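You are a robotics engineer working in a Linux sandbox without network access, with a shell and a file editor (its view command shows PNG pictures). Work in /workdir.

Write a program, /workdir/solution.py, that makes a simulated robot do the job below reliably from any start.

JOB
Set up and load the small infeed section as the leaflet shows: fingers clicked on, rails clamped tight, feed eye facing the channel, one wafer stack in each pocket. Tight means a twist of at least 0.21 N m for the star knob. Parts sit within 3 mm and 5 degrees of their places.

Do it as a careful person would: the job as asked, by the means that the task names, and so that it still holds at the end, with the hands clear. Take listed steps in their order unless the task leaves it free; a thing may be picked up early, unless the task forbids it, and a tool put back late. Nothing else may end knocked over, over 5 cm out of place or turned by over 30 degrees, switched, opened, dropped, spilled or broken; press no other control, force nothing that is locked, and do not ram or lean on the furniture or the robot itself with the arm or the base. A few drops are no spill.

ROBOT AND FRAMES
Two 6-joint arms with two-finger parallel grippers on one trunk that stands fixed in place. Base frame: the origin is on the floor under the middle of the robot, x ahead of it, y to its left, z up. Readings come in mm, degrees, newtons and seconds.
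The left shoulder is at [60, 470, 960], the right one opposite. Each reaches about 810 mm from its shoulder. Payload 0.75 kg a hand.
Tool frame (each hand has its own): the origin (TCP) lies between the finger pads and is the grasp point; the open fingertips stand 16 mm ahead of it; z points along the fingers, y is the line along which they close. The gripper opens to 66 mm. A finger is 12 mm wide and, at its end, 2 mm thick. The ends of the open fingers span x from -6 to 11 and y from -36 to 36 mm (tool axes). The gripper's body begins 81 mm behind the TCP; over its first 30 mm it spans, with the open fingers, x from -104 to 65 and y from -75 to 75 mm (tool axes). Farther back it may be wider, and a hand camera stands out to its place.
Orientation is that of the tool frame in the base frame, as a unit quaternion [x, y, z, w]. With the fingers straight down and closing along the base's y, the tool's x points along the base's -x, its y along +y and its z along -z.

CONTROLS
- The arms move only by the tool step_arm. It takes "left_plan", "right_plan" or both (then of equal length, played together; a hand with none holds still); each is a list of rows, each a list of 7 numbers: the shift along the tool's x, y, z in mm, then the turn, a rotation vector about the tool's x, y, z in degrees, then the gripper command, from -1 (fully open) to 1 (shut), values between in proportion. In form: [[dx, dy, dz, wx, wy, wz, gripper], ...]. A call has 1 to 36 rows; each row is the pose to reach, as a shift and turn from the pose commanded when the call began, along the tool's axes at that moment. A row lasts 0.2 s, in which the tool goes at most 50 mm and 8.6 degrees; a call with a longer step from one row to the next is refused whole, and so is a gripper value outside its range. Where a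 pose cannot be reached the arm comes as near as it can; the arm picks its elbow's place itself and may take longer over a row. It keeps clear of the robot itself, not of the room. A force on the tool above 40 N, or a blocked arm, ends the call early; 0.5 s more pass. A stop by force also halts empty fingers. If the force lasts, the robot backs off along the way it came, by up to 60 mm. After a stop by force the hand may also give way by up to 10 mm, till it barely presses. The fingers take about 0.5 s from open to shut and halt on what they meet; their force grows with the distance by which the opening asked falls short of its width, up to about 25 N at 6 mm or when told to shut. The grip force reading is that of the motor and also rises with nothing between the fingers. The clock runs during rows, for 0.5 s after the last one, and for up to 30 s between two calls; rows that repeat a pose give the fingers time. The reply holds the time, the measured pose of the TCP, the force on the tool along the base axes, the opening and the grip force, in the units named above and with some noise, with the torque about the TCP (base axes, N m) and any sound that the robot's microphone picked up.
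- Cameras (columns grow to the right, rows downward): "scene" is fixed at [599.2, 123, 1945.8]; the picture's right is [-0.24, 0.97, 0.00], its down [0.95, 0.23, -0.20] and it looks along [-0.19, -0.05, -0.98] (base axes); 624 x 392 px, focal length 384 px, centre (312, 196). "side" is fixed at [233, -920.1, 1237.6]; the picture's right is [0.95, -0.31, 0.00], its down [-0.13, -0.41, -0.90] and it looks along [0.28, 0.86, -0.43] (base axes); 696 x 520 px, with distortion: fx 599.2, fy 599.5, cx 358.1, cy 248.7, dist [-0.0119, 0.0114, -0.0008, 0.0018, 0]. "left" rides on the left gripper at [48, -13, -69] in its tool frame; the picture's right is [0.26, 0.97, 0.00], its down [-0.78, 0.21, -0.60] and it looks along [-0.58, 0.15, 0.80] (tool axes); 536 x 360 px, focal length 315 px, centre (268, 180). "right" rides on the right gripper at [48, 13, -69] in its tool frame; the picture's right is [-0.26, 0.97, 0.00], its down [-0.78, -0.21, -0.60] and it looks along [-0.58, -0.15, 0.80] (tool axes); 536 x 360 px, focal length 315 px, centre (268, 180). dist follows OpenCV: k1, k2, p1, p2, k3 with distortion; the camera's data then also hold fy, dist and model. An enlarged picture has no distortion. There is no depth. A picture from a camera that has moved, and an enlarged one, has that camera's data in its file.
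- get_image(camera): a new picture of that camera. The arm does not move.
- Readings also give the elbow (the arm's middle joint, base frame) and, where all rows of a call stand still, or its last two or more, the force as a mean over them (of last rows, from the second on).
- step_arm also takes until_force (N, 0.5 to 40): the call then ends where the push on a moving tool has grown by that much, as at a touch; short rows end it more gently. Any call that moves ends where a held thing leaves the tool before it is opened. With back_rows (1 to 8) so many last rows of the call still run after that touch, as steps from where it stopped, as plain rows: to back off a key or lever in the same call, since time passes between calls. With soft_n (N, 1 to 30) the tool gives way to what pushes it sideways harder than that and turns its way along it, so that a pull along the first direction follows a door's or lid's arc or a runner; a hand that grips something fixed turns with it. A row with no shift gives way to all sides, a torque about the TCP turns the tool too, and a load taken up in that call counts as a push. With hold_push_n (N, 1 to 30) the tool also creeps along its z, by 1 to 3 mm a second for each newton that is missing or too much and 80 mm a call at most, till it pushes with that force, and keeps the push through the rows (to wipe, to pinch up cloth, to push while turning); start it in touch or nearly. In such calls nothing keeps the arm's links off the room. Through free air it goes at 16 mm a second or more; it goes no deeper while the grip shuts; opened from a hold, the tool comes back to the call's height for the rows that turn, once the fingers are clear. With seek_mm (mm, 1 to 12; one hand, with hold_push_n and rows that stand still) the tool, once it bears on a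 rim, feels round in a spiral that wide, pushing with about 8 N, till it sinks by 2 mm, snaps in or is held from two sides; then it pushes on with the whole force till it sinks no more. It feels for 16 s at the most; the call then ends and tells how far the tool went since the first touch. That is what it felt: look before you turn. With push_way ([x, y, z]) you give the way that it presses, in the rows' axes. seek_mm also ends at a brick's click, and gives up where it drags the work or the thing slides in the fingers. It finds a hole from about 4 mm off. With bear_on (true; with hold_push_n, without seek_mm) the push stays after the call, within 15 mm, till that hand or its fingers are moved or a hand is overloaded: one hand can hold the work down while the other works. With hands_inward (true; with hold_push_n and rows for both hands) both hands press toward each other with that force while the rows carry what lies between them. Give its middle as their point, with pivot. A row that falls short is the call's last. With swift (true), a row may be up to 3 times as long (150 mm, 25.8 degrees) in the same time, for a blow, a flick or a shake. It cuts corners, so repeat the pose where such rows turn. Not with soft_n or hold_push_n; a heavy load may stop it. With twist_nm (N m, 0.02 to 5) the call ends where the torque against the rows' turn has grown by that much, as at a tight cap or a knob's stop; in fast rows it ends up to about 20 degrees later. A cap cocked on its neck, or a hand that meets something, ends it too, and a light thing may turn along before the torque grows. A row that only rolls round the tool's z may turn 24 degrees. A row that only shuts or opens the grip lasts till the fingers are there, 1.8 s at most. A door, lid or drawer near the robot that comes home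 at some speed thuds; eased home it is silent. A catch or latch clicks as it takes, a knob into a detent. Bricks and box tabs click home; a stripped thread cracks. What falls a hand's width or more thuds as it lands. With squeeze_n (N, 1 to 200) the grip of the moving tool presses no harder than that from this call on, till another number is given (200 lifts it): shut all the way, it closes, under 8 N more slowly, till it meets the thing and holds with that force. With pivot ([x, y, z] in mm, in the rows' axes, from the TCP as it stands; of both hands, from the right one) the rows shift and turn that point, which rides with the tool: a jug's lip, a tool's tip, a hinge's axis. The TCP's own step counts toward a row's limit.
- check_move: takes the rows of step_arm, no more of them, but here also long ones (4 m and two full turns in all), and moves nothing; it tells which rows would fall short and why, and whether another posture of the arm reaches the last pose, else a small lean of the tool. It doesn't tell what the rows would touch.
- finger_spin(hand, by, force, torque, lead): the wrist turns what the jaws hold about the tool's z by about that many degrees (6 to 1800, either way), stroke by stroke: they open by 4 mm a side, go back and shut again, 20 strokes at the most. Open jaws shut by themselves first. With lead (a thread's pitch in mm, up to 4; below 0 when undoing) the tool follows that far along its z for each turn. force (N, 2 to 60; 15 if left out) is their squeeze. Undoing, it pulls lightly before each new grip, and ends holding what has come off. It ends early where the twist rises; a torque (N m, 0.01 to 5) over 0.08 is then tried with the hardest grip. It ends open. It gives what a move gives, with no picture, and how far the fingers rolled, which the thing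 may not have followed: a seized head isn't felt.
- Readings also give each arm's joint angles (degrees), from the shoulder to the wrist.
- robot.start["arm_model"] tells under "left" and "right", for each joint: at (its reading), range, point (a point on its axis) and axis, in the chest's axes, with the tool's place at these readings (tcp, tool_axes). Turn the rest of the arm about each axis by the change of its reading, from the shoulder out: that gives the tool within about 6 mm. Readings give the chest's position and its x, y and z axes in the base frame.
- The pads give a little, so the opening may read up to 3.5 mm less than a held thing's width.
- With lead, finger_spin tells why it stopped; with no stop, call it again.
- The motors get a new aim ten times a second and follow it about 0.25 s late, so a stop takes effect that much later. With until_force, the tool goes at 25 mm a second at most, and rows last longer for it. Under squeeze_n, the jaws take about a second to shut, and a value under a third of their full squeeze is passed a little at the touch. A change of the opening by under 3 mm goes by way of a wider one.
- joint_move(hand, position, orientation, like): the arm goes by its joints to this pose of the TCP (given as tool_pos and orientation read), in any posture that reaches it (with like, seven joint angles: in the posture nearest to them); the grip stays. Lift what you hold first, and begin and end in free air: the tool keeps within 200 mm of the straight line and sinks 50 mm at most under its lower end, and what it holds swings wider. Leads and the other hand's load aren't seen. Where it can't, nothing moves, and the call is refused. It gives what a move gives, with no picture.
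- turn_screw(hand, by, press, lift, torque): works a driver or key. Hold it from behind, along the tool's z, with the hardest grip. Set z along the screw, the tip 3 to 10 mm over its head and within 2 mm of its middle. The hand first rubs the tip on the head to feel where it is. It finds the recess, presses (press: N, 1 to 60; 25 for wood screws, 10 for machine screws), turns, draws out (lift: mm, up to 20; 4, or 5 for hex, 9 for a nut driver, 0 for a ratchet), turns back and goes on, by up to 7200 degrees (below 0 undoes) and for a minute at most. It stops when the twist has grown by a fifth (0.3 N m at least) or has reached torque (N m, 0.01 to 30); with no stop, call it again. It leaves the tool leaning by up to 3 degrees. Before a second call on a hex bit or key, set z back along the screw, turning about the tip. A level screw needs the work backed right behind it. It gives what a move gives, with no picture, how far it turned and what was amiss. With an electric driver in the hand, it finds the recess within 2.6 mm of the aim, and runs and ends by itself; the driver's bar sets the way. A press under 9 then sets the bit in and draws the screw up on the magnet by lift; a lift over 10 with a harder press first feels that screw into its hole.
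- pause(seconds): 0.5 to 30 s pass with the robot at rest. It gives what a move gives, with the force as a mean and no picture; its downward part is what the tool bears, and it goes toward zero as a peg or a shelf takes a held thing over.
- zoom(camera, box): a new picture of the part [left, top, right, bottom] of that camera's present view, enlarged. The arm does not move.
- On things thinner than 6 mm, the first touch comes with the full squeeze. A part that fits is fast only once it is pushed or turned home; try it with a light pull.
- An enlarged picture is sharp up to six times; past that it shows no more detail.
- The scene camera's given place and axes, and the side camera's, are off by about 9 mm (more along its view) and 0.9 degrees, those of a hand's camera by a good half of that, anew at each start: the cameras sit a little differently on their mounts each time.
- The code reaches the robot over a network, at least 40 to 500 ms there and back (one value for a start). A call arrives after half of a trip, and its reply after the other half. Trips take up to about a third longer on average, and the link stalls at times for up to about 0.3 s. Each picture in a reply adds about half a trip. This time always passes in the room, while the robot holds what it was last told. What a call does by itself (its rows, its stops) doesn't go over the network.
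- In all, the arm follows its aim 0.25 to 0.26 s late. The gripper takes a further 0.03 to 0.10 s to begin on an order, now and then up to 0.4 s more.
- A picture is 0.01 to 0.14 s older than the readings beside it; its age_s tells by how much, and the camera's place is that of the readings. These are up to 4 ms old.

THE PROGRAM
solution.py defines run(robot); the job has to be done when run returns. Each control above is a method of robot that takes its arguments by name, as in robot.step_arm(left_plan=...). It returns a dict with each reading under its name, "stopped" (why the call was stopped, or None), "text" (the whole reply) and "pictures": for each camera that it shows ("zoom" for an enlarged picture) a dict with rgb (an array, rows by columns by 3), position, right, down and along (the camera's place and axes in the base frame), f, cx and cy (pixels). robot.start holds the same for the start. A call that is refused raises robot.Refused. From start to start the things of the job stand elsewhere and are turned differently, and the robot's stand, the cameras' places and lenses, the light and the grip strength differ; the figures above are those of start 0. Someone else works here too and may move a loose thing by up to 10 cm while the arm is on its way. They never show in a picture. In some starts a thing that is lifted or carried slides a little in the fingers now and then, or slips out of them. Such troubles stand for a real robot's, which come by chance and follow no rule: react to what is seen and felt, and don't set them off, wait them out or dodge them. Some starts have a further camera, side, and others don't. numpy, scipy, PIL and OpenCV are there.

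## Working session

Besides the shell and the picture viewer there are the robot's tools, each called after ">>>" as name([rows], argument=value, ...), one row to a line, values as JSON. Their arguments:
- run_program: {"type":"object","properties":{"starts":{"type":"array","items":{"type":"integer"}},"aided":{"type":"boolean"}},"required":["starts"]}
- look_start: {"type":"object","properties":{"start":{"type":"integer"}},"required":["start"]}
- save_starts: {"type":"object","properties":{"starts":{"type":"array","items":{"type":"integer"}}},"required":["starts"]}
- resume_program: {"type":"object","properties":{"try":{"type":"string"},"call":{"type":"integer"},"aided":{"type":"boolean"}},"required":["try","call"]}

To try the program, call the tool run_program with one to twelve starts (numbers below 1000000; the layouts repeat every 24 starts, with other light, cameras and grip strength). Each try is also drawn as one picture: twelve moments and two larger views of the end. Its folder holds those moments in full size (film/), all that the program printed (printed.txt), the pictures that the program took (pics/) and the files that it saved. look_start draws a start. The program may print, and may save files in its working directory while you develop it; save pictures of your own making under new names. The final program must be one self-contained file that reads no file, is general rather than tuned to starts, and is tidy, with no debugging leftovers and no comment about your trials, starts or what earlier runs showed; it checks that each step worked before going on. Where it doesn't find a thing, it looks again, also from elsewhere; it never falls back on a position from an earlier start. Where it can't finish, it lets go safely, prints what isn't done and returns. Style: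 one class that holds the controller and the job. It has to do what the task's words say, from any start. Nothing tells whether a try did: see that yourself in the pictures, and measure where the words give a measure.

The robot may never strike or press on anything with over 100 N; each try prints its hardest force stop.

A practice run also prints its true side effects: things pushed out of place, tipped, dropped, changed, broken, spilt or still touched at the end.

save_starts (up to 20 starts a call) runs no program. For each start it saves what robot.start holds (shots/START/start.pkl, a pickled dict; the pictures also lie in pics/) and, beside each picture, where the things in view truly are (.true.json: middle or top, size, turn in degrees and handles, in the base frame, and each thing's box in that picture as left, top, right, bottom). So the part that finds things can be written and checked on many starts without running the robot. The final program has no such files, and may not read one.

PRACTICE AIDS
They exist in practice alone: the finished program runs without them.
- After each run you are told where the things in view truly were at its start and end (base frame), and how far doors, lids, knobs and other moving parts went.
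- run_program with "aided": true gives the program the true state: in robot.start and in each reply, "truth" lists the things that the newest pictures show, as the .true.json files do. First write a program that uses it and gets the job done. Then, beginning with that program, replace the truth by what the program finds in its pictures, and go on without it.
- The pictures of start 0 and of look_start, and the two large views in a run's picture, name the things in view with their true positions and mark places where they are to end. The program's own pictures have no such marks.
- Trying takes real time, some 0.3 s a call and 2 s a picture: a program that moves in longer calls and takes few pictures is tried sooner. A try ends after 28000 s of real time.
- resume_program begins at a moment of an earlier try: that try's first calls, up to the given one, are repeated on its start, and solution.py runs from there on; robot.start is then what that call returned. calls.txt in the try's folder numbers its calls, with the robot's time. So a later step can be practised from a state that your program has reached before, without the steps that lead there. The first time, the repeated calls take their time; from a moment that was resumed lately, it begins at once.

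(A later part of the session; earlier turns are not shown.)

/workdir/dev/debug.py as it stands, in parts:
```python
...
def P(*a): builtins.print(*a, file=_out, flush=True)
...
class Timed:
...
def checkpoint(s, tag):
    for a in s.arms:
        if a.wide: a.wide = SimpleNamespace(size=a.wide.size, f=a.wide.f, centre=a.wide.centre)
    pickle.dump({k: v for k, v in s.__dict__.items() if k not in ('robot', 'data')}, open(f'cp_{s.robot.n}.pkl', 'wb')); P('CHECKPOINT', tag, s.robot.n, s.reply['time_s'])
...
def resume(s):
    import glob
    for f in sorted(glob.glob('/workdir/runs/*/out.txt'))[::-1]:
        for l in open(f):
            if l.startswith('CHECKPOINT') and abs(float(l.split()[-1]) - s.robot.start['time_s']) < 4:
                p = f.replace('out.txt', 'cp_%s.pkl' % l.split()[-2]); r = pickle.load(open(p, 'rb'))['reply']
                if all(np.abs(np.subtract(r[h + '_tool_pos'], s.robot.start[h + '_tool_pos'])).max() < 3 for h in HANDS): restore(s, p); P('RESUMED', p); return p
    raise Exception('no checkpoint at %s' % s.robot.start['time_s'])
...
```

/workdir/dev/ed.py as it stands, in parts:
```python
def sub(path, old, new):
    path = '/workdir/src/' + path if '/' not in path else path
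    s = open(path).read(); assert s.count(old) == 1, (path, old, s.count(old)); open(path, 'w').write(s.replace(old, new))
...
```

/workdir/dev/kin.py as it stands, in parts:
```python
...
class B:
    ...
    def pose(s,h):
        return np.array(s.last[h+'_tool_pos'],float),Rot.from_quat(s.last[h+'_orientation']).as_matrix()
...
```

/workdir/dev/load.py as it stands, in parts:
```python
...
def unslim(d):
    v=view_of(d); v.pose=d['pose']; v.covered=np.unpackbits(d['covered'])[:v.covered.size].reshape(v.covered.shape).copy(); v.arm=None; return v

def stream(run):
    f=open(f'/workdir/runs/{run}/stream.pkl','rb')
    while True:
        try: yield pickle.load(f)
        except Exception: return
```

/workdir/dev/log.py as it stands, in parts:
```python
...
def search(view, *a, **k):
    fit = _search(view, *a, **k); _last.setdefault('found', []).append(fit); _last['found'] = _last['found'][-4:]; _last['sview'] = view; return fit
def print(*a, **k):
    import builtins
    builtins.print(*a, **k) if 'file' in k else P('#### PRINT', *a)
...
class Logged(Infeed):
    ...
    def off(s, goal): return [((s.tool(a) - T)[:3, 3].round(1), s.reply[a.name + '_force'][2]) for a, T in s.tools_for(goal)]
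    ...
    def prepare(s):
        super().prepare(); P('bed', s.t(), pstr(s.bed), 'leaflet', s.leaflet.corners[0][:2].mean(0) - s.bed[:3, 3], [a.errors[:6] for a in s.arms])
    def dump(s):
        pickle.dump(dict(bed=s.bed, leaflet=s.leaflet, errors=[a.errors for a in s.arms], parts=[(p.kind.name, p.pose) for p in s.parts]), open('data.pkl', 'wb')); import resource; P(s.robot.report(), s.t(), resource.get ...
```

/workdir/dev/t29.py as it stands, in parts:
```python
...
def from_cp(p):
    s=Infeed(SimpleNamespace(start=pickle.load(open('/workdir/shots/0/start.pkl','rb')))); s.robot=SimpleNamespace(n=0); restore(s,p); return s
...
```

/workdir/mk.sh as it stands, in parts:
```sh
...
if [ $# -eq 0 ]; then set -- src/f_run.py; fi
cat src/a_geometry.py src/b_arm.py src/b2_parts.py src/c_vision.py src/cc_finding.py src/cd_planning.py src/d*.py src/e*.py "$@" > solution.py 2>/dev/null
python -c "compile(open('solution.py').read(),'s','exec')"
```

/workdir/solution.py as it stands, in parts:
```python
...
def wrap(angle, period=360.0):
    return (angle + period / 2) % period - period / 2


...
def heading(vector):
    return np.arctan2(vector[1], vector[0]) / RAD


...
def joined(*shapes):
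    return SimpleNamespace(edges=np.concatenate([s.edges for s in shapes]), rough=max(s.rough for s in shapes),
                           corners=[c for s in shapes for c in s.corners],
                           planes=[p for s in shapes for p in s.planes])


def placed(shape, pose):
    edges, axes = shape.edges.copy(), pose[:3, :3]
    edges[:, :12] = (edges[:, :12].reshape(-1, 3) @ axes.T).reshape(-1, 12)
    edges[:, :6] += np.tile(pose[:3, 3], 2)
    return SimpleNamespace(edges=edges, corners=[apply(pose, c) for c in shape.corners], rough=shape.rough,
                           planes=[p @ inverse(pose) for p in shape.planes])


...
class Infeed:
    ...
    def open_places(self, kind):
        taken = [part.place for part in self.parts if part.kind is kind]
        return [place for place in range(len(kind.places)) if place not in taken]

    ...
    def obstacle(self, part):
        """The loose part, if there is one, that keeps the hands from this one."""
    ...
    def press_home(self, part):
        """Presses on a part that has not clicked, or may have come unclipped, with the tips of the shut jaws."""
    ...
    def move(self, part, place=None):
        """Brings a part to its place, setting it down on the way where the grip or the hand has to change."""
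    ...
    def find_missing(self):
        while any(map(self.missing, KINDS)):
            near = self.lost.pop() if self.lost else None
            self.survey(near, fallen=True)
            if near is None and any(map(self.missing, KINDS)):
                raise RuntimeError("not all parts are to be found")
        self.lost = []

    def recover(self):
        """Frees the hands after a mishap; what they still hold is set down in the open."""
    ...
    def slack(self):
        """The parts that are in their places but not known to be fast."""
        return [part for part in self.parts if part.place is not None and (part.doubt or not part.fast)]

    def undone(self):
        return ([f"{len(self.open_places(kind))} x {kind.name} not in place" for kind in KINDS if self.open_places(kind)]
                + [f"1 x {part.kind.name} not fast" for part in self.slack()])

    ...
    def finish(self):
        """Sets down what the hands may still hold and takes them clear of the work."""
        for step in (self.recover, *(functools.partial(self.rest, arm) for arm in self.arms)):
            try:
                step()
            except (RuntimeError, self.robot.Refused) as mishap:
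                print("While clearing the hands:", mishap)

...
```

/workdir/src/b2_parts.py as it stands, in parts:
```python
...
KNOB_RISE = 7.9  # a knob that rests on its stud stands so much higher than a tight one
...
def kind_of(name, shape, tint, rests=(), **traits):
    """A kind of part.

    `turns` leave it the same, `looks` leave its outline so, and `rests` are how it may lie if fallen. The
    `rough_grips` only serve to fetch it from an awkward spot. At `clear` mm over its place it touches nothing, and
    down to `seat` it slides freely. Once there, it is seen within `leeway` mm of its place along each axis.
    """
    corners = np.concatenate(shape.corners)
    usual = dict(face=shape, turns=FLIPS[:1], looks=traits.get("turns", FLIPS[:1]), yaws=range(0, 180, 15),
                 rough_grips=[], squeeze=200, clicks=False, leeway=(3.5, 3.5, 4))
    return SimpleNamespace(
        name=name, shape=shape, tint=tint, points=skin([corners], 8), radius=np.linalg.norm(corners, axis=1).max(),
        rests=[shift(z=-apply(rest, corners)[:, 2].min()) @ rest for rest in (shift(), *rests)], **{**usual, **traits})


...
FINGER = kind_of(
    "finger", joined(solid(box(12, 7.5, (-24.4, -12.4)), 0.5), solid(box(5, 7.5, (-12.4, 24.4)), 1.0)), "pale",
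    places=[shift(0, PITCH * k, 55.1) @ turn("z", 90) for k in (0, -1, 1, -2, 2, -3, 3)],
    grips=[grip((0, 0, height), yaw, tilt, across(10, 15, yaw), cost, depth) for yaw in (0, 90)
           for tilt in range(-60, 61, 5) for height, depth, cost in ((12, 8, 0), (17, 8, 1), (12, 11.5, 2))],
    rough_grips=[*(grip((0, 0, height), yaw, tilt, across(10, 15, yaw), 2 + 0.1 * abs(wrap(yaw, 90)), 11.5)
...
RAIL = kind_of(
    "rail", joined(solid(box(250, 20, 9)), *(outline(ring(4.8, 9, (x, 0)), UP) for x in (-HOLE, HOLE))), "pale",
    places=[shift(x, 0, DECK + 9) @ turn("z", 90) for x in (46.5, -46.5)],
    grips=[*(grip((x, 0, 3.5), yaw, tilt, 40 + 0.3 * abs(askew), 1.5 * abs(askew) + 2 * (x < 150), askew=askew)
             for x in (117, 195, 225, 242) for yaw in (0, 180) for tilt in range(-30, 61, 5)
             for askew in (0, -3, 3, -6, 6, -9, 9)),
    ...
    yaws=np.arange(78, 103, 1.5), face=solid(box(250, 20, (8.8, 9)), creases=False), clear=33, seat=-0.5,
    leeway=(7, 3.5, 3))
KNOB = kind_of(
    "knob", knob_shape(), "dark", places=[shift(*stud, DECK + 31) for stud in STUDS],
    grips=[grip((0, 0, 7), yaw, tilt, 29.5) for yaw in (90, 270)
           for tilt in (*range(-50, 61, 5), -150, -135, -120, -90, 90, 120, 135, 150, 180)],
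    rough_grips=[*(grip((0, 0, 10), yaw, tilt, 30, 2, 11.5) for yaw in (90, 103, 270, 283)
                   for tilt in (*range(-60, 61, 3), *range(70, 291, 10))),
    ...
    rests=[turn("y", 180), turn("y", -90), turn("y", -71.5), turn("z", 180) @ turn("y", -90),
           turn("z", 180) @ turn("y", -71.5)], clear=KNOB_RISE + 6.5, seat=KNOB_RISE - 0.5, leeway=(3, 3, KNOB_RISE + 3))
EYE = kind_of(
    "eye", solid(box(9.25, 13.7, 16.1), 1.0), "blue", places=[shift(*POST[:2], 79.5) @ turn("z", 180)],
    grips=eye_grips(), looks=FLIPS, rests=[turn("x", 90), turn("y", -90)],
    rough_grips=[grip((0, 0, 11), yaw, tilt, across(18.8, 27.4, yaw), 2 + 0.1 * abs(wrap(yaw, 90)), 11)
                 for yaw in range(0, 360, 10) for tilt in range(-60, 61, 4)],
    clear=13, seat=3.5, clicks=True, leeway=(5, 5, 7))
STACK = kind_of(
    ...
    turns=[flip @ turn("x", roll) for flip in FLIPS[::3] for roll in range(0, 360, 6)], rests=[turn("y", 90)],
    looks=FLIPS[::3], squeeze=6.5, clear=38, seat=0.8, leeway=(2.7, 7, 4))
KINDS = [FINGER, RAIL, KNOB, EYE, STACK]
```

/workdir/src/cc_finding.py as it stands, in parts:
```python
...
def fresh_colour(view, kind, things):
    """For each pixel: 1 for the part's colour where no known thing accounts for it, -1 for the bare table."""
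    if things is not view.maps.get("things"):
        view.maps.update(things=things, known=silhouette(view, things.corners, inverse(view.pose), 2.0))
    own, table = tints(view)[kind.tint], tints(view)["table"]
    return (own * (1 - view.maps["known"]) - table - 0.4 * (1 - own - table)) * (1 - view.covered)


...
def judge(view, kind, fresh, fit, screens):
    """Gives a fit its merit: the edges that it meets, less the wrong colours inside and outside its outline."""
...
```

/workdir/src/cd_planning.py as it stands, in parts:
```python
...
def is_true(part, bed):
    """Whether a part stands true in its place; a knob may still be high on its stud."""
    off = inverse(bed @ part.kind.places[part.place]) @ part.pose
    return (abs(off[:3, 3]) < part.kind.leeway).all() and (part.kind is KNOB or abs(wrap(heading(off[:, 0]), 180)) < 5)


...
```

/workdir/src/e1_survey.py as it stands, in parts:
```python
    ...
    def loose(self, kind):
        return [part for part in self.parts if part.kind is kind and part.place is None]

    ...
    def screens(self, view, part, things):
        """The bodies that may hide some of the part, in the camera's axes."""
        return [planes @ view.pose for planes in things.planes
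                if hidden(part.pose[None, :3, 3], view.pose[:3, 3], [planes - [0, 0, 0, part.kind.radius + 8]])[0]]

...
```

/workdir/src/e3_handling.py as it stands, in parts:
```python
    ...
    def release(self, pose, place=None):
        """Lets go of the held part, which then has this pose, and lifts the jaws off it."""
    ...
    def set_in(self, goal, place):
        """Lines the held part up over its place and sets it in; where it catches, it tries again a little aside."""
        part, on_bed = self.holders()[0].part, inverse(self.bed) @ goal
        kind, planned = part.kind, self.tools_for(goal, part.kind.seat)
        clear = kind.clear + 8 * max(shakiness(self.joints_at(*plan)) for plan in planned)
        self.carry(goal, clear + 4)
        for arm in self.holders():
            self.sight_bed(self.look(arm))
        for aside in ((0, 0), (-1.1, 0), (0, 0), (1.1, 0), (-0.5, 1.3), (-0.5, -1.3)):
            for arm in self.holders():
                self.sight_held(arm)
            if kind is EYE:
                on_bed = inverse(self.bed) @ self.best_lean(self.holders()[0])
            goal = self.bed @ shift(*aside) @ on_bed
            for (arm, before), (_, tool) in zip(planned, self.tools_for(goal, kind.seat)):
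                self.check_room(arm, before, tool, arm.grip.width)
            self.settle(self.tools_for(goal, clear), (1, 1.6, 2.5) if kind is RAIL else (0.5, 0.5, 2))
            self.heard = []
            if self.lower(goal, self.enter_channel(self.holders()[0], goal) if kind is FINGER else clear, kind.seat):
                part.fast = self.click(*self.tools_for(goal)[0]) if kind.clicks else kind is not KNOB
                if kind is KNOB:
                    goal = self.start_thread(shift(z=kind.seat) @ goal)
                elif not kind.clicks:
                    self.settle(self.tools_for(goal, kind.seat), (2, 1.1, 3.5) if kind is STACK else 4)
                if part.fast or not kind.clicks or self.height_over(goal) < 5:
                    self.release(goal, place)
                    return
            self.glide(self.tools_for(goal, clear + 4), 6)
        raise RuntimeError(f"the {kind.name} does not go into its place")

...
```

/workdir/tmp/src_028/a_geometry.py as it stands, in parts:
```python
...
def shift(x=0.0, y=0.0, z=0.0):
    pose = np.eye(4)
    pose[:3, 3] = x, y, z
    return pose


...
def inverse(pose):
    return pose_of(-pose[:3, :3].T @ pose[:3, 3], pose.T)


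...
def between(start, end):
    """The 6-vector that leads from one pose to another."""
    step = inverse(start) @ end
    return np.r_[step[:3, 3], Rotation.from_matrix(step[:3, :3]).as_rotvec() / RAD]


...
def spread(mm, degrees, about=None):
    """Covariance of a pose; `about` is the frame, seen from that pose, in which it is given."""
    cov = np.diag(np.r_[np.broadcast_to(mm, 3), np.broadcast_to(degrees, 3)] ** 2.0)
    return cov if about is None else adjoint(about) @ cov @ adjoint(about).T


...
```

```bash
cd /workdir && cat src/e1_survey.py; cat src/cc_finding.py
```

```text
    # ------------------------------------------------------------------------ finding the things

    def things(self, *without):
        """All that is known to stand about, in base axes."""
        parts = [part for part in self.parts if not any(part is other for other in without)]
        return joined(PLATFORM, placed(BED, self.bed), self.leaflet,
                      *(placed(part.kind.shape, part.pose) for part in parts))

    def loose(self, kind):
        return [part for part in self.parts if part.kind is kind and part.place is None]

    def missing(self, kind):
        return len(kind.places) - sum(part.kind is kind for part in self.parts)

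    def find_bed(self):
        """Finds the bed, calibrates both arms on it, and gives the views that were taken."""
        for camera, swing in (("scene", 0), ("scene", -80), ("left", 45), ("right", 45)):
            for arm in self.arms:
                self.rest(arm, swing)
            view = view_of(self.robot.get_image(camera=camera)["pictures"][camera])
            view.pose = view.read
            self.bed = self.bed_guess = rough_bed(view)
            self.sightings, self.doubt = [], np.diag(self.error_sizes ** 2)
            for arm in self.arms:
                arm.errors, arm.resting = np.zeros(24), swing <= 0
            views = []
            for arm in self.arms:
                self.leaflet = placed(LEAFLET_ROOM, self.bed)
                self.ground = ground_of(joined(self.things(), PARTS_ROOM))
                views += self.calibrate(arm)
            if len(views) == 12 and np.median([seen.misfit for seen in self.sightings]) < 30:
                for view in views:
                    view.pose = self.tool(view.arm, view.joints) @ self.mount(view.arm)
                    self.sight_table(view)
                return views
        raise RuntimeError("the infeed bed was not found")

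    def tour(self, targets, away, points, facing, worth):
        """Goes from view to view, each time to that which shows most of the points still worth a look."""
        choices, shows, visited = [], [], []
        for arm in self.arms:
            self.set_jaws([arm], 66, 0)
            view = copy.copy(arm.wide)
            view.covered = silhouette(view, jaw_bodies(66), inverse(self.mount(arm)), 3.0)
            cv2.rectangle(view.covered, (0, 0), tuple(view.size.tolist()), 1, 36)
            bodies = joined(PLATFORM, placed(BED_BULK, self.bed)).planes
            for pose in (pose for target in targets for pose in self.viewpoints(arm, target, away)):
                view.pose = pose @ self.mount(arm)
                rays = view.pose[:3, 3] - points
                choices.append((arm, pose))
                shows.append(shown(view, points, bodies) * ramp(np.linalg.norm(rays, axis=1) / away, 1.9, 1.4)
                             * ramp((unit(rays) * facing).sum(1), 0.3, 0.75))
        while choices:
            gains = [(show @ worth) * (0.3 if is_near(pose, visited) else 1) * (0.6 if arm.resting else 1)
                     / (1 + abs(joints_for(arm.name, pose) - arm.joints).max() / 400) * self.dice.uniform(0.9, 1)
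                     for show, (arm, pose) in zip(shows, choices)]
            (arm, pose), show = choices.pop(np.argmax(gains)), shows.pop(np.argmax(gains))
            visited.append(pose)
            worth = worth * (1 - 0.85 * show)
            self.travel(arm, pose)
            view = self.look(arm)
            self.sight_bed(view)
            view.pose = self.tool(arm) @ self.mount(arm)
            yield view

    def find_leaflet(self, views):
        """Finds the leaflet, which the hands have to keep clear of, in all views so far and a few more."""
        points = grid(apply(self.bed, [170, 0, 40]), (40, 300), 40).reshape(-1, 3)
        targets = apply(self.bed, [[150, y, 40] for y in (-150, 0, 150)])
        spots = grid(apply(self.bed, [240, 0, 4]), (110, 160), 6).reshape(-1, 3)
        bed = placed(BED_BULK, self.bed)
        for count, view in enumerate(self.tour(targets, 400, points, unit(UP - [1, 0, 0]), np.ones(len(points)))):
            views.append(view)
            if count % 2 == 0:
                continue
            for each in views:
                each.hue = each.arm.hue
                each.covered |= silhouette(each, bed.corners, inverse(each.pose), 3.0)
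            pose = likely_poses([(v, fresh_colour(v, LEAFLET, bed), ()) for v in views], LEAFLET, spots, slack=6)[0][1]
            fits = [refine(v, LEAFLET.shape, inverse(v.pose) @ pose, spread(3, 1)) for v in views]
            if sum(fit.support * fit.count for fit in fits) > 0.55 * sum(fit.count for fit in fits) + 20:
                self.leaflet = placed(LEAFLET_STAND, pose)
                return
            if count > 4:
                self.leaflet = placed(LEAFLET_ROOM, self.bed @ shift(x=60))
                return

    def screens(self, view, part, things):
        """The bodies that may hide some of the part, in the camera's axes."""
        return [planes @ view.pose for planes in things.planes
                if hidden(part.pose[None, :3, 3], view.pose[:3, 3], [planes - [0, 0, 0, part.kind.radius + 8]])[0]]

    def locate(self, arm, part):
        """Fits the part anew in an enlarged picture; tells whether it was there."""
        kind, things = part.kind, self.things(part)
        at = part.pose[:3, 3]
        if kind is RAIL:
            marks = apply(part.pose, np.outer([-225, -195, -HOLE, HOLE, 195, 225], [1, 0, 0]))
            seen = apply(inverse(self.tool(arm) @ self.mount(arm)), marks)
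            at = marks[np.argmax(unit(seen)[:, 2] ** 3 / np.linalg.norm(seen, axis=1))]
        view = self.look(arm, at, 90 if kind.radius < 30 else 170)
        fresh, screens = fresh_colour(view, kind, things), self.screens(view, part, things)
        guess, doubt = inverse(view.pose) @ part.pose, pose_doubt(part, part.pose)
        fits, lead = [search(view, kind.shape, guess, doubt, screens)], 0.04 if part.place is None else 0.2
        if part.place is not None:
            fits.append(search(view, kind.shape, guess, doubt + spread(3, 0), screens))
        elif kind is not RAIL:
            spots = grid([*at[:2], apply(part.pose, kind.points)[:, 2].min()], 9, 1.5).reshape(-1, 3)
            fits += [refine(view, kind.shape, inverse(view.pose) @ pose, pose_doubt(part, pose), screens=screens,
                            reach=2.5 * view.f / abs(guess[2, 3]))
                     for _, pose in likely_poses([(view, fresh, screens)], kind, spots, part.fallen)[:4]]
        best = max(fits, key=lambda fit: judge(view, kind, fresh, fit, screens).merit + lead * (fit is fits[0]))
        plain = kind is RAIL or shown(view, apply(view.pose @ best.pose, kind.points), things.planes).mean() > 0.4
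        if best.merit < (0.4 if part.merit else 0.62 if plain else 1):
            return False
        part.merit = best.merit
        part.pose = nearest([view.pose @ best.pose @ flip for flip in kind.looks], part.pose)
        if kind is EYE:
            turn_eye(view, part, things)
        elif kind is not RAIL:
            part.fallen = not is_upright(kind, part.pose)
        return True

    def likely_spots(self, view, kind, fresh, area, on_bed):
        """Groups of spots at which the picture may show a part: on the table, and if need be on the bed."""
        if kind is RAIL:
            return np.array_split(grid(self.bed[:3, 3] - [195, 0, 0], (100, 200), 5).reshape(-1, 3), 4)
        spots = apply(self.bed, grid([0, 0, 0], (70, 256), 2))
        spots[..., 2] = under(height_map(self.things()), spots)
        strips = [strip[shown(view, strip)] for strip in np.array_split(spots.swapaxes(0, 1).reshape(-1, 3), 8)]
        return patches(view, kind, fresh, area)[:20] + [strip for strip in strips if on_bed and len(strip)]

    def scan(self, view, middle, half, fallen):
        """Forgets the loose parts that the view shows to be gone, and notes the missing ones that it shows."""
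        for part in [part for part in self.parts if part.place is None]:
            points = apply(part.pose, 0.5 * part.kind.points)
            points = points[shown(view, points, self.things(part).planes)]
            bare = lookup(tints(view)["table"], pixels(view, apply(inverse(view.pose), points)))
            if bare.sum() > 0.6 * len(part.kind.points):
                self.forget(part)
        for kind in (RAIL, STACK, EYE, KNOB, FINGER):
            things = self.things()
            fresh = fresh_colour(view, kind, things)
            for spots in self.likely_spots(view, kind, fresh, grid(middle, half, 2), fallen) if self.missing(kind) else ():
                if not self.missing(kind):
                    break
                part = SimpleNamespace(kind=kind, pose=shift(*spots.mean(0)), place=None, fallen=fallen, merit=0.0,
                                       sure=False, votes=np.zeros(4), trouble=0, doubt=0.0, turned=0.0, fast=False)
                sight = view, fresh, self.screens(view, part, things)
                score, part.pose = likely_poses([sight], kind, spots, fallen, 4.5 if kind is RAIL else 2.0)[0]
                if score > 0.3 and not clashes(part, things) and self.locate(view.arm, part):
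                    self.parts.append(part)
                    things = self.things()
                    fresh = fresh_colour(view, kind, things)

    def forget(self, part):
        self.parts = [other for other in self.parts if other is not part]

    def lose(self, part):
        self.forget(part)
        self.lost.append(part.pose[:3, 3])

    def views_round(self, part):
        points = apply(part.pose, part.kind.points)
        targets = apply(part.pose, [[-HOLE, 0, 0], [HOLE, 0, 0]] if part.kind is RAIL else [[0, 0, 0]])
        return itertools.islice(self.tour(targets, 200, points, UP, np.ones(len(points))), 2)

    def confirm(self):
        """Takes another look at each part that was not plain to see, and keeps it only if it is at the same spot."""
        for part in self.parts:
            if not part.sure and part.merit < 0.82 and part.kind is not RAIL:
                spot = part.pose[:3, 3]
                if not any(self.locate(view.arm, part) and part.merit > 0.6 and np.linalg.norm(part.pose[:3, 3] - spot) < 5
                           for view in self.views_round(part)) or clashes(part, self.things(part)):
                    self.forget(part)
            part.sure = True

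    def survey(self, near=None, fallen=False):
        """Looks for the missing parts, round the point `near` or else all over the table."""
        if near is None:
            middle, half, away, most = self.bed[:3, 3] - [20, 0, 0], np.array([290, 600]), 330, 18
            targets = grid(middle, (170, 440), 145).reshape(-1, 3)
        else:
            middle, half, away, most = np.array([*near[:2], TABLE]), np.array([150, 150]), 250, 4
            targets = np.r_[[middle], ring(70, TABLE, middle, 4)]
        self.ground = ground_of(joined(self.things(), PARTS_ROOM))
        points = grid(middle, half - 20, 25).reshape(-1, 3)
        worth = under(self.ground[..., 0], points) < TABLE + 60
        worth = worth * np.exp(-0.7 * (((points - middle)[:, :2] / half) ** 2).sum(1))
        for view in itertools.islice(self.tour(targets, away, points, UP, worth), most):
            self.scan(view, middle, half + (0 if near is None else 100), fallen)
            if not any(map(self.missing, KINDS)):
                self.confirm()
            if not any(map(self.missing, KINDS)):
                return
        self.confirm()

    def find_lens(self, part):
        """Looks at the eye's wide faces until it is plain which of them has the lens."""
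        points = np.concatenate([apply(part.pose @ flip, LENS) for flip in FLIPS[::3]])
        facing = np.repeat([part.pose[:3, 0], -part.pose[:3, 0]], len(LENS), axis=0)
        self.ground = ground_of(self.things())
        views = self.tour([part.pose[:3, 3]], 230, points, facing, np.ones(len(points)))
        for _ in range(4):
            if part.votes[0] > 0.5 or (not part.fallen and part.votes[0] - part.votes[3] > 0.3):
                return
            view = next(views, None)
            if view:
                self.locate(view.arm, part)

# ---------------------------------------------------------------------------- finding things in pictures

def ramp(value, low, high):
    return np.clip((value - low) / (high - low), 0, 1)


def silhouette(view, bodies, pose, margin):
    """What these convex bodies, given by their corners, cover in the picture, with `margin` mm round them."""
    mask = np.zeros(view.size[::-1], np.uint8)
    for corners in bodies:
        seen = apply(pose, corners)
        ahead, behind = seen[seen[:, 2] > 8][:, None], seen[seen[:, 2] <= 8]
        if len(ahead):
            cuts = ahead + (behind - ahead) * (ahead[..., 2:] - 8) / (ahead - behind)[..., 2:]
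            hull = cv2.convexHull(pixels(view, np.r_[ahead[:, 0], cuts.reshape(-1, 3)]).astype(np.int32))
            cv2.fillConvexPoly(mask, hull, 1)
            cv2.polylines(mask, [hull], True, 1, int(2 * margin * view.f / np.linalg.norm(seen.mean(0))) + 1)
    return mask


def shown(view, points, bodies=()):
    """Which points, given in base axes, the picture shows."""
    seen = apply(inverse(view.pose), points)
    return ((seen[:, 2] > 20) & (lookup(view.covered, pixels(view, seen), 1) == 0)
            & ~hidden(points, view.pose[:3, 3], bodies))


def tints(view):
    """How pale, dark, blue, red or like the table each pixel is, judged by the table's hue in that camera."""
    if "table" not in view.maps:
        r, g, b = np.moveaxis(np.log(cv2.GaussianBlur(view.rgb, (0, 0), 0.8) + 12) - view.hue, -1, 0)
        table = (abs(r - b) < 0.1) & (abs(b - g) < 0.07) & (g > np.log(75)) & (view.covered == 0)
        light = g - (np.median(g[table]) if table.mean() > 0.02 else np.log(125))
        grey, red, blue = ramp(r - b, 0.13, 0.28), ramp(r - g, 0.55, 0.8), ramp(b - g, 0.14, 0.26)
        other = 1 - np.maximum(red, blue)
        dark = ramp(-light, 0.3, 0.55) * np.maximum(grey, ramp(-light, 0.6, 0.8)) * other
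        pale = np.maximum(grey, ramp(light, 0.4, 0.6)) * (1 - ramp(-light, 0.45, 0.7)) * other
        view.maps.update(pale=pale, dark=dark, blue=1 - other, red=red, table=other * (1 - np.maximum(pale, dark)))
    return view.maps


def fresh_colour(view, kind, things):
    """For each pixel: 1 for the part's colour where no known thing accounts for it, -1 for the bare table."""
    if things is not view.maps.get("things"):
        view.maps.update(things=things, known=silhouette(view, things.corners, inverse(view.pose), 2.0))
    own, table = tints(view)[kind.tint], tints(view)["table"]
    return (own * (1 - view.maps["known"]) - table - 0.4 * (1 - own - table)) * (1 - view.covered)


def rough_bed(view):
    """The bed's middle to a few centimetres, by its yellow carriers and red post."""
    x, y = np.meshgrid(np.arange(200, 900, 2.0), np.arange(-700, 700, 2.0), indexing="ij")

    def colours(height):
        uv = pixels(view, apply(inverse(view.pose), np.dstack([x, y, np.full_like(x, TABLE + height)])))
        return np.moveaxis(cv2.remap(view.rgb, uv.astype(np.float32), None, cv2.INTER_LINEAR) + 12, -1, 0)

    def patch(image, size, at=(0, 0)):
        return np.roll(cv2.blur(image, (size[1] // 2 | 1, size[0] // 2 | 1)), [-int(a) // 2 for a in at], (0, 1))

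    r, g, b = colours(40)
    yellow, blue = np.clip((np.minimum(r, 1.15 * g) - b) / r - 0.2, 0, 0.3), np.clip((b - r) / b - 0.08, 0, 0.15)
    r, g, b = colours(60)
    red = np.clip((r - np.maximum(g, b)) / r - 0.15, 0, 0.3)
    score = (sum(patch(yellow, (16, 26), (0, 78 * k)) for k in range(-3, 4)) + 3 * patch(red, (22, 28), (88, -40))
             - 30 * patch(blue, (150, 520)))
    best = np.argmax(score)
    return shift(x.flat[best], y.flat[best], TABLE)


def grid(middle, half, step):
    """Points that cover a level rectangle."""
    x, y = np.meshgrid(*(np.arange(-(h // step), h // step + 1) * step for h in np.broadcast_to(half, 2)),
                       indexing="ij")
    return np.dstack([x, y, 0 * x]) + middle


def patches(view, kind, fresh, area):
    """Groups of spots, out of a 2 mm grid, over which the picture shows a lump of the part's colour."""
    uv = pixels(view, apply(inverse(view.pose), area + 0.6 * kind.rests[0][:3, 3]))
    own, width = lookup(fresh, uv).astype(np.float32), int(0.4 * np.ptp(kind.points, axis=0).min()) - 2
    core = cv2.blur(own, (width | 1,) * 2) > 0.55
    core &= cv2.blur(np.maximum(own, 0), (int(1.6 * kind.radius) | 1,) * 2) < 0.5
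    count, labels = cv2.connectedComponents(cv2.dilate(core.astype(np.uint8), np.ones((9, 9))))
    groups = []
    for label in range(1, count):
        spots = area[labels == label]
        pieces = np.ceil((np.ptp(spots, axis=0) + 1) / 70)
        cells = ((spots - spots.min(0)) * pieces // (np.ptp(spots, axis=0) + 1)) @ [100, 1, 0]
        groups += [spots[cells == cell] for cell in np.unique(cells)]
    return groups


def outline_scores(view, kind, fresh, spots, stance, slack, screens=()):
    """For a part in this stance at each spot, how well its edges and colour suit the picture, from -1 to 1."""
    middle = spots.mean(0)
    pose = inverse(view.pose) @ shift(*middle) @ stance
    points, way, outward = edge_points(view, kind.face, pose, screens, 70, whole=True)
    if len(points) < 10:
        return np.zeros(len(spots))
    offsets = ((spots - middle) @ view.pose[:3, :3])[:, None].astype(np.float32)
    inner, outer = flanks(kind, pose, points, outward, 0.8 * slack + 0.5)
    uv, inner, outer = (pixels(view, apply(pose, p).astype(np.float32) + offsets) for p in (points, inner, outer))
    normal = edge_lines(view, pose, points, way)[1]
    facing = np.rint(np.arctan2(normal[:, 1], normal[:, 0]) / RAD / 22.5).astype(int) % 8
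    u, v = (np.clip(np.rint(uv[..., k]), 0, view.size[k] - 1).astype(int) for k in (0, 1))
    reach = 1.5 + 1.3 * slack * view.f / np.linalg.norm(pose[:3, 3])
    edges = (np.maximum(0, 1 - edge_distances(view)[facing, v, u] / reach) - 0.3) * (lookup(view.covered, uv, 1) == 0)
    colour = (lookup(fresh, inner).sum(1) - lookup(fresh, outer).sum(1)) / max(2 * inner.shape[1], 50)
    return 0.7 * edges.sum(1) / max(len(points), 45) + 0.5 * colour


def flanks(kind, pose, points, outward, depth):
    """Points just inside and just outside the part's outline."""
    eye = inverse(pose)[:3, 3]
    outer = points + depth * outward
    free = outward.any(1) & ~hidden(2 * outer - eye, eye, kind.face.planes)
    return (points - depth * outward)[free], outer[free]


def likely_poses(sights, kind, spots, fallen=False, slack=2.0):
    """The best place for each stance of a part, best first. A sight is a view, its fresh colour and its screens."""
    found = []
    for number, rest in enumerate(kind.rests if fallen else kind.rests[:1]):
        for yaw in range(0, 180, 15) if number else kind.yaws:
            stance = turn("z", yaw) @ rest
            scores = sum(outline_scores(view, kind, fresh, spots, stance, slack, screens)
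                         for view, fresh, screens in sights)
            found.append((scores.max(), shift(*spots[scores.argmax()]) @ stance))
    return sorted(found, key=lambda find: -find[0])


def is_upright(kind, pose):
    return (pose @ np.array(kind.turns))[:, 2, 2].max() > 0.95


def pose_doubt(part, guess):
    """The covariance of a part's pose round a guess of it."""
    kind, level = part.kind, pose_of([0, 0, 0], inverse(guess))
    if kind is RAIL:
        return spread((4, 3, 0.8), (0.3, 0.1, 0.8)) * (9 if part.fallen else 1)
    if kind is KNOB and part.place is not None:
        return spread((0.6, 0.6, 3), (0.5, 0.5, 14))
    if kind.clicks and part.place is not None:
        return spread((0.7, 0.7, 2), 2, shift(z=-kind.rests[0][2, 3]))
    lean = 0.3 if is_upright(kind, guess) else 5
    return spread((3, 3, 0.9 if kind is STACK else 1.5), (lean, lean, 8), level)


def judge(view, kind, fresh, fit, screens):
    """Gives a fit its merit: the edges that it meets, less the wrong colours inside and outside its outline."""
    fit.merit = 0.0
    if fit.count:
        points, _, outward = edge_points(view, kind.face, fit.pose, screens)
        inner, outer = (pixels(view, apply(fit.pose, flank)) for flank in flanks(kind, fit.pose, points, outward, 2.5))
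        own, hollow, crowded = (marks.sum() / max(len(marks), 1) for marks in (
            lookup(tints(view)[kind.tint], inner), lookup(fresh, inner) < -0.6, lookup(fresh, outer) > 0.5))
        crosswise = fit.met[abs(fit.way[:, 0]) < 0.9]
        support = min(fit.support, 0.3 + crosswise.sum() / (len(crosswise) + 1)) if kind is RAIL else fit.support
        fit.merit = (support - hollow - 0.5 * crowded - max(0, 0.5 - own)) * min(1.0, fit.count / 70)
    return fit


def clashes(part, things):
    """Whether the part would stand inside one of the things."""
    points = apply(part.pose, 0.7 * part.kind.points)
    return any((points @ planes[:, :3].T + planes[:, 3] < 0).all(1).mean() > 0.1 for planes in things.planes)


def turn_eye(view, part, things):
    """The eye's box looks alike in four ways; this takes the one that best suits where red was seen and not seen."""
    poses = [part.pose @ flip for flip in FLIPS]
    for k, pose in enumerate(poses):
        points = apply(pose, LENS)
        plain = shown(view, points, things.planes) * ramp(unit(view.pose[:3, 3] - points) @ pose[:3, 0], 0.15, 0.35)
        red = lookup(tints(view)["red"], pixels(view, apply(inverse(view.pose), points)))
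        part.votes[k] += (plain * (2 * red - 0.6)).mean()
    best = np.argmax(part.votes + [(0.05 if part.fallen else 9) * round(pose[2, 2]) for pose in poses])
    part.pose, part.votes = poses[best], part.votes[np.arange(4) ^ best]
```

```bash
cd /workdir && cat dev/load.py dev/t32.py dev/ed.py; grep -l "stream(" dev/*.py; sed -n 1,188p src/c_vision.py | grep -n "def " 
```

```text
import pickle,time,sys,glob,os
for f in sorted(glob.glob('/workdir/src/a*.py'))+['/workdir/src/b_arm.py','/workdir/src/b2_parts.py']+sorted(glob.glob('/workdir/src/c*.py')): exec(compile(open(f).read(),f,'exec'))
exec(compile(''.join(open(f).read() for f in sorted(glob.glob('/workdir/src/[de]*.py'))),'cls','exec'))
sys.path[:0]=['/workdir','/workdir/dev']
from tools_m import montage
exec(open('/workdir/dev/debug.py').read().replace("open('out.txt', 'w')","sys.stdout"))
def unslim(d):
    v=view_of(d); v.pose=d['pose']; v.covered=np.unpackbits(d['covered'])[:v.covered.size].reshape(v.covered.shape).copy(); v.arm=None; return v

def stream(run):
    f=open(f'/workdir/runs/{run}/stream.pkl','rb')
    while True:
        try: yield pickle.load(f)
        except Exception: return
exec(open('/workdir/dev/t29.py').read().split("if __name__")[0])
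def last_cp(d): return max(glob.glob(f'/workdir/runs/{d}/cp_*.pkl'),key=lambda f:int(f.split('_')[-1][:-4]))
def gname(g): return 'x%.0f tilt %.0f head %.0f'%(apply(g.pose,PAD)[0],angle_between(g.pose[:3,2],-UP),heading(-g.pose[:,0]))
if __name__=='__main__':
  for d in ('028_start0','028_start9'):
    s=from_cp(last_cp(d)); print(d,s.bed[:3,3],[a.errors[:6] for a in s.arms])
    for part in s.loose(RAIL):
        for place in s.open_places(RAIL):
            ch=s.rail_grips(part,place); print(part.pose[:3,3],heading(part.pose[:,0]),place,[(round(c,1),gname(g)) for c,g in ch])
            for arm,flip in zip(s.arms,FLIPS[::3]):
                grips=[SimpleNamespace(pose=flip@g.pose,width=g.width,cost=g.cost) for g in RAIL.grips]
                for T in (part.pose,s.bed@RAIL.places[place]):
                    c=holds(arm,s.ground,RAIL,T,grips)[0]; g=grips[c.argmin()]; print('    ',arm.name,c.min().round(1),gname(g),s.joints_at(arm,T@g.pose).round())
  s=from_cp('runs/028_start9/cp_319.pkl'); part=min(s.loose(RAIL),key=lambda r:sum(c for c,_ in s.rail_grips(r,0))); ch=s.rail_grips(part,0)
  for arm,(c,g) in zip(s.arms,ch):
    T=s.bed@RAIL.places[0]@g.pose; print(gname(g),c,s.joints_at(arm,T).round())
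    for op in (46,50,54):
        pts=apply(T,hand_points(arm.name,op)); print(op,[min((pts@pl[:,:3].T+pl[:,3]).max(1).min() for pl in placed(p.kind.shape,p.pose).planes).round(1) for p in s.parts if p.kind is FINGER],pose_costs(arm,s.ground,np.array([shift(z=-5)@T]),op,9))
def sub(path, old, new):
    path = '/workdir/src/' + path if '/' not in path else path
    s = open(path).read(); assert s.count(old) == 1, (path, old, s.count(old)); open(path, 'w').write(s.replace(old, new))
def cut(path, start, end, new):
    path = '/workdir/src/' + path if '/' not in path else path
    s = open(path).read(); assert s.count(start) == 1, (path, start, s.count(start)); a = s.index(start); b = s.index(end, a + 1) if end else len(s); open(path, 'w').write(s[:a] + new + s[b:])
dev/load.py
dev/t43.py
3:def view_of(picture):
16:def pixels(view, points):
21:def lookup(image, uv, outside=0):
28:def hidden(points, eye, bodies):
41:def edge_points(view, shape, pose, screens=(), most=400, whole=False):
74:def edge_lines(view, pose, points, way):
83:def nearest_edges(view, uv, normal, reach):
103:def refine(view, shape, guess, cov, start=None, screens=(), reach=6.0, most=400):
136:def edge_distances(view):
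150:def search(view, shape, guess, cov, screens=(), tries=4, most=400):
163:    def spots(draws):
```

```bash
cd /workdir && sed -n '/^def spread/,$p' src/c_vision.py; cat dev/t43.py | head -40
```

```text
exec(open('/workdir/dev/t32.py').read().split("\nif __name")[0])
s=from_cp('runs/035_start14/cp_745.pkl'); a=s.arms[1]
for q in s.sightings:
    if q.arm.name=='right' and q.joints is not None:
        pose,_=s.expected(a,q.joints); print(q.joints.round(),round(q.misfit,1), between(q.pose,pose).round(1))
for d in stream('035_start14'):
    if d['n'] in (115,116,117,118,120,186,190,191):
        pose,rates=s.expected(a,d['joints']); C=rates@s.doubt@rates.T
        print(d['n'],d['what'],d['joints'].round(1),np.sqrt(np.diag(C)).round(2), weight_torques('right',d['joints']).round(2))
```

```bash
cd /workdir && sed -n 100,188p src/c_vision.py; sed -n '/^def spread/,/^def /p' src/a_geometry.py; cat dev/t29.py | head -30
```

```text
    return steps[1:-1][best] + 0.5 * (before - after)[rows, best] / np.minimum(bend, -1e-9), strength[rows, best]


def refine(view, shape, guess, cov, start=None, screens=(), reach=6.0, most=400):
    """Pulls the shape's edges onto those in the picture. Poses are in the camera's axes.

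    The result holds the pose, the share of edge points that met an edge, and what the picture alone says
    about changes of that pose (`weight` and `pull`, the two sides of the normal equations).
    """
    pose, prior = guess if start is None else start, np.linalg.inv(cov)
    fit = SimpleNamespace(pose=pose, support=0.0, count=0, weight=np.zeros((6, 6)), pull=np.zeros(6), strain=0.0)
    for stage, width in enumerate(np.geomspace(max(reach, 2.5), 2.0, 7)):
        if stage % 2 == 0:
            points, way, outward = edge_points(view, shape, pose, screens, most)
        if len(points) < 8:
            return fit
        uv, normal, rates = edge_lines(view, pose, points, way)
        noise = np.hypot(0.5, shape.rough * np.linalg.norm(rates[:, :3], axis=1))
        width = max(width, 2.5 * float(np.median(noise)))
        gap, strength = nearest_edges(view, uv, normal, width)
        gap = np.where(strength > 0, gap, 0)
        drift, change = between(guess, pose), np.zeros(6)
        for _ in range(4):
            miss = gap - rates @ change
            trust = strength / (1 + (miss / np.maximum(noise, width / 4)) ** 2) ** 2 / noise ** 2
            trust *= min(1.0, 40 / len(points))
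            weight = rates.T @ (trust[:, None] * rates)
            change = np.linalg.solve(weight + prior, rates.T @ (trust * gap) - prior @ drift)
        pose = pose @ nudge(change)
    miss, drift = gap - rates @ change, between(guess, pose)
    met = (strength > 0) & (abs(miss) < 2 * noise)
    return SimpleNamespace(pose=pose, support=float(met.mean()), count=len(points), weight=weight,
                           pull=rates.T @ (trust * miss), strain=float(np.sqrt(drift @ prior @ drift)),
                           points=points, way=way, met=met, outward=outward)


def edge_distances(view):
    """For each of eight directions, every pixel's distance to the nearest edge that faces that way."""
    if "edges" not in view.maps:
        du, dv = view.slope[..., :3], view.slope[..., 3:]
        uu, vv, uv = (du * du).sum(-1), (dv * dv).sum(-1), (du * dv).sum(-1)
        facing, size = 0.5 * np.arctan2(2 * uv, uu - vv), np.sqrt(uu + vv) * 100 / view.faint
        thin = cv2.Canny((size * np.cos(facing)).astype(np.int16), (size * np.sin(facing)).astype(np.int16),
                         130, 220, L2gradient=True) > 0
        view.maps["edges"] = np.stack([
            cv2.distanceTransform((~(thin & (abs(wrap(facing / RAD - 22.5 * k, 180)) < 22))).astype(np.uint8),
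                                  cv2.DIST_L2, 3) for k in range(8)])
    return view.maps["edges"]


def search(view, shape, guess, cov, screens=(), tries=4, most=400):
    """Looks for the shape anywhere within the spread `cov` round the guess, and refines the best finds."""
    points, way, _ = edge_points(view, shape, guess, screens, 220)
    if len(points) < 8:
        return refine(view, shape, guess, cov, screens=screens)
    _, normal, rates = edge_lines(view, guess, points, way)
    blur = float(np.median(np.sqrt(((rates @ cov) * rates).sum(1))))
    if blur < 2.5:
        return refine(view, shape, guess, cov, screens=screens, most=most)
    facing = np.rint(np.arctan2(normal[:, 1], normal[:, 0]) / RAD / 22.5).astype(int) % 8
    distances, root = edge_distances(view), np.linalg.cholesky(cov)
    dice = np.random.default_rng(0)

    def spots(draws):
        changes = draws @ root.T
        axes = guess[:3, :3] @ Rotation.from_rotvec(changes[:, 3:] * RAD).as_matrix()
        seen = points.astype(np.float32) @ axes.transpose(0, 2, 1).astype(np.float32)
        return pixels(view, seen + apply(guess, changes[:, :3])[:, None].astype(np.float32))

    draws = 1.15 * dice.standard_normal((2500, 6))
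    finest = max(2.5, 0.6 * view.f / float(np.median(apply(guess, points)[:, 2])))
    for width in np.geomspace(max(0.6 * blur, finest), finest, 5):
        uv = spots(draws)
        u, v = (np.clip(np.rint(uv[..., k]), 0, view.size[k] - 1).astype(int) for k in (0, 1))
        lost = (abs(uv[..., 0] - u) > 1) | (abs(uv[..., 1] - v) > 1) | (view.covered[v, u] > 0)
        score = np.where(lost, 0.3, np.maximum(0, 1 - distances[facing, v, u] / width)).mean(1)
        order = np.argsort(0.002 * (draws ** 2).sum(1) - score)[:300]
        leaders, free = [], np.ones(len(order), bool)
        while free.any() and len(leaders) < 30:
            leaders.append(order[np.argmax(free)])
            free &= abs(uv[order] - uv[leaders[-1]]).mean((1, 2)) > 0.4 * width
        best = draws[leaders]
        steps = dice.standard_normal((1200, 6)) * dice.uniform(0.1, 0.7, (1200, 1)) * width / blur
        draws = np.r_[best, best[(len(best) * dice.random(1200) ** 2).astype(int)] + steps]
    fits = [refine(view, shape, guess, cov, guess @ nudge(root @ draw), screens, 2.4 * finest, most)
            for draw in best[:tries]]
    return max(fits, key=lambda fit: fit.support - 0.003 * fit.strain ** 2)


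def spread(mm, degrees, about=None):
    """Covariance of a pose; `about` is the frame, seen from that pose, in which it is given."""
    cov = np.diag(np.r_[np.broadcast_to(mm, 3), np.broadcast_to(degrees, 3)] ** 2.0)
    return cov if about is None else adjoint(about) @ cov @ adjoint(about).T


def heading(vector):
exec(open('/workdir/dev/load.py').read())
def from_cp(p):
    s=Infeed(SimpleNamespace(start=pickle.load(open('/workdir/shots/0/start.pkl','rb')))); s.robot=SimpleNamespace(n=0); restore(s,p); return s
if __name__=='__main__':
    s=from_cp('runs/021_start1/cp_422.pkl')
    part=min(s.loose(STACK),key=lambda p:np.linalg.norm(p.pose[:2,3]-[498,-342])); g=s.route(part,1); T=g.goal@g.grip.pose
    print(apply(g.grip.pose,PAD),g.costs,T)
    for dz in (0,2):
        for dy in (0,1): print(dz,dy,pose_costs(g.arm,s.ground,np.array([shift(0,dy,dz)@T]*3),52+SLACKS))
```

```bash
cd /workdir && cat > dev/t46.py <<'E'
exec(open('/workdir/dev/t32.py').read().split("\nif __name")[0])
s=from_cp('runs/038_start24/cp_1551.pkl')
eye=s.loose(EYE)[0]; ims=[]
for d in stream('038_start24'):
    if d['n'] in (156,157,158):
        v=unslim(d); v.hue=d['hue']; s.bed=d['bed']; home=s.bed@EYE.places[0]; eye.pose=shift(z=2)@home; eye.place=0
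        things=s.things(eye); fresh=fresh_colour(v,EYE,things); scr=s.screens(v,eye,things)
        for deg in (2,4):
          for extra_ in (0,3):
            doubt=spread((0.7,0.7,2),deg,shift(z=-16.1))+spread(extra_,0)
            f=judge(v,EYE,fresh,search(v,EYE.shape,inverse(v.pose)@eye.pose,doubt,scr),scr)
            print(d['n'],deg,extra_,round(f.merit,2),between(home,v.pose@f.pose).round(1))
E
python dev/t46.py
```

```text
156 2 0 0.61 [-0.3  0.4  2.  -0.1 -1.2  3.6]
156 2 3 0.6 [-0.2  0.5  2.  -0.1 -1.2  3.6]
156 4 0 0.55 [-0.3  0.4  2.  -0.4 -1.4  4.3]
156 4 3 0.56 [-0.2  0.5  2.  -0.3 -1.4  4.3]
157 2 0 0.56 [ 0.   0.5  1.9 -0.1  0.5  0.9]
157 2 3 0.55 [0.2 0.7 2.1 0.2 0.6 0.8]
157 4 0 0.63 [ 0.   0.5  1.9 -1.1  0.5  1.4]
157 4 3 0.63 [ 0.1  0.6  1.9 -1.   0.5  1.4]
158 2 0 0.67 [-0.6  0.5  1.8 -0.6 -2.1  3.2]
158 2 3 0.67 [-0.2  0.8  2.2 -0.4 -1.9  3. ]
158 4 0 0.68 [ 0.1  0.7  2.2 -1.4  1.6  3.8]
158 4 3 0.68 [ 0.   0.8  2.1 -1.1  1.6  3.5]
```

```bash
cd /workdir && cat > tmp/e.py <<'E'
exec(open('/workdir/dev/ed.py').read())
sub('e3_handling.py', """                    self.release(goal, place)
                    return""", """                    self.release(self.bed @ EYE.places[0] if kind is EYE else goal, place)
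                    return""")
sub('e1_survey.py', "doubt + spread(3, 0), screens))", "doubt + spread(3, 5 * (kind is EYE)), screens))")
sub('cd_planning.py', """    return (abs(off[:3, 3]) < part.kind.leeway).all() and (part.kind is KNOB or abs(wrap(heading(off[:, 0]), 180)) < 5)""",
"""    return (abs(np.r_[off[:3, 3], wrap(heading(off[:, 0]), 180)]) <= part.kind.leeway).all()""")
sub('b2_parts.py', "leeway=(3.5, 3.5, 4))", "leeway=(3.5, 3.5, 4, 8))")
sub('b2_parts.py', "leeway=(7, 3.5, 3))", "leeway=(7, 3.5, 3, 5))")
sub('b2_parts.py', "leeway=(3, 3, KNOB_RISE + 3))", "leeway=(3, 3, KNOB_RISE + 3, 90))")
sub('b2_parts.py', "leeway=(5, 5, 7))", "leeway=(5, 5, 7, 12))")
sub('b2_parts.py', "leeway=(2.7, 7, 4))", "leeway=(2.7, 7, 4, 5))")
sub('b2_parts.py', "it is seen within `leeway` mm of its place along each axis.", "it is seen within `leeway` of its place: mm along each axis, and degrees.")
E
python tmp/e.py
cat > dev/eye.py <<'E'

class Phantom(Logged):
    ghosts = None
    def things(s, *w):
        t = super().things(*w)
        return t if s.ghosts is None else joined(t, s.ghosts)
def run(robot):
    s = Phantom(Timed(robot)); P(time.strftime('%X'))
    try:
        if robot.start['time_s'] > 1: resume(s)
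        else: s.prepare()
        s.ghosts = joined(*(placed(k.shape, s.bed @ p) for k in (FINGER, RAIL, KNOB) for p in k.places))
        for attempt in range(6):
            checkpoint(s, 'eye')
            try:
                s.recover(); s.find_missing()
                if s.slack(): s.press_home(s.slack()[0])
                elif s.open_places(EYE):
                    part = s.loose(EYE)[0]; other = s.obstacle(part)
                    s.move(other) if other else s.move(part, 0)
                else: P('DONE'); break
            except RuntimeError as e: print('mishap', e)
        s.finish()
    except Exception: P(traceback.format_exc())
    s.dump(); P(time.strftime('%X'), s.undone())
E
./mk.sh dev/debug.py dev/log.py dev/eye.py; python -c "import ast;ast.parse(open('/workdir/solution.py').read())"
```

```text
(no output)
```

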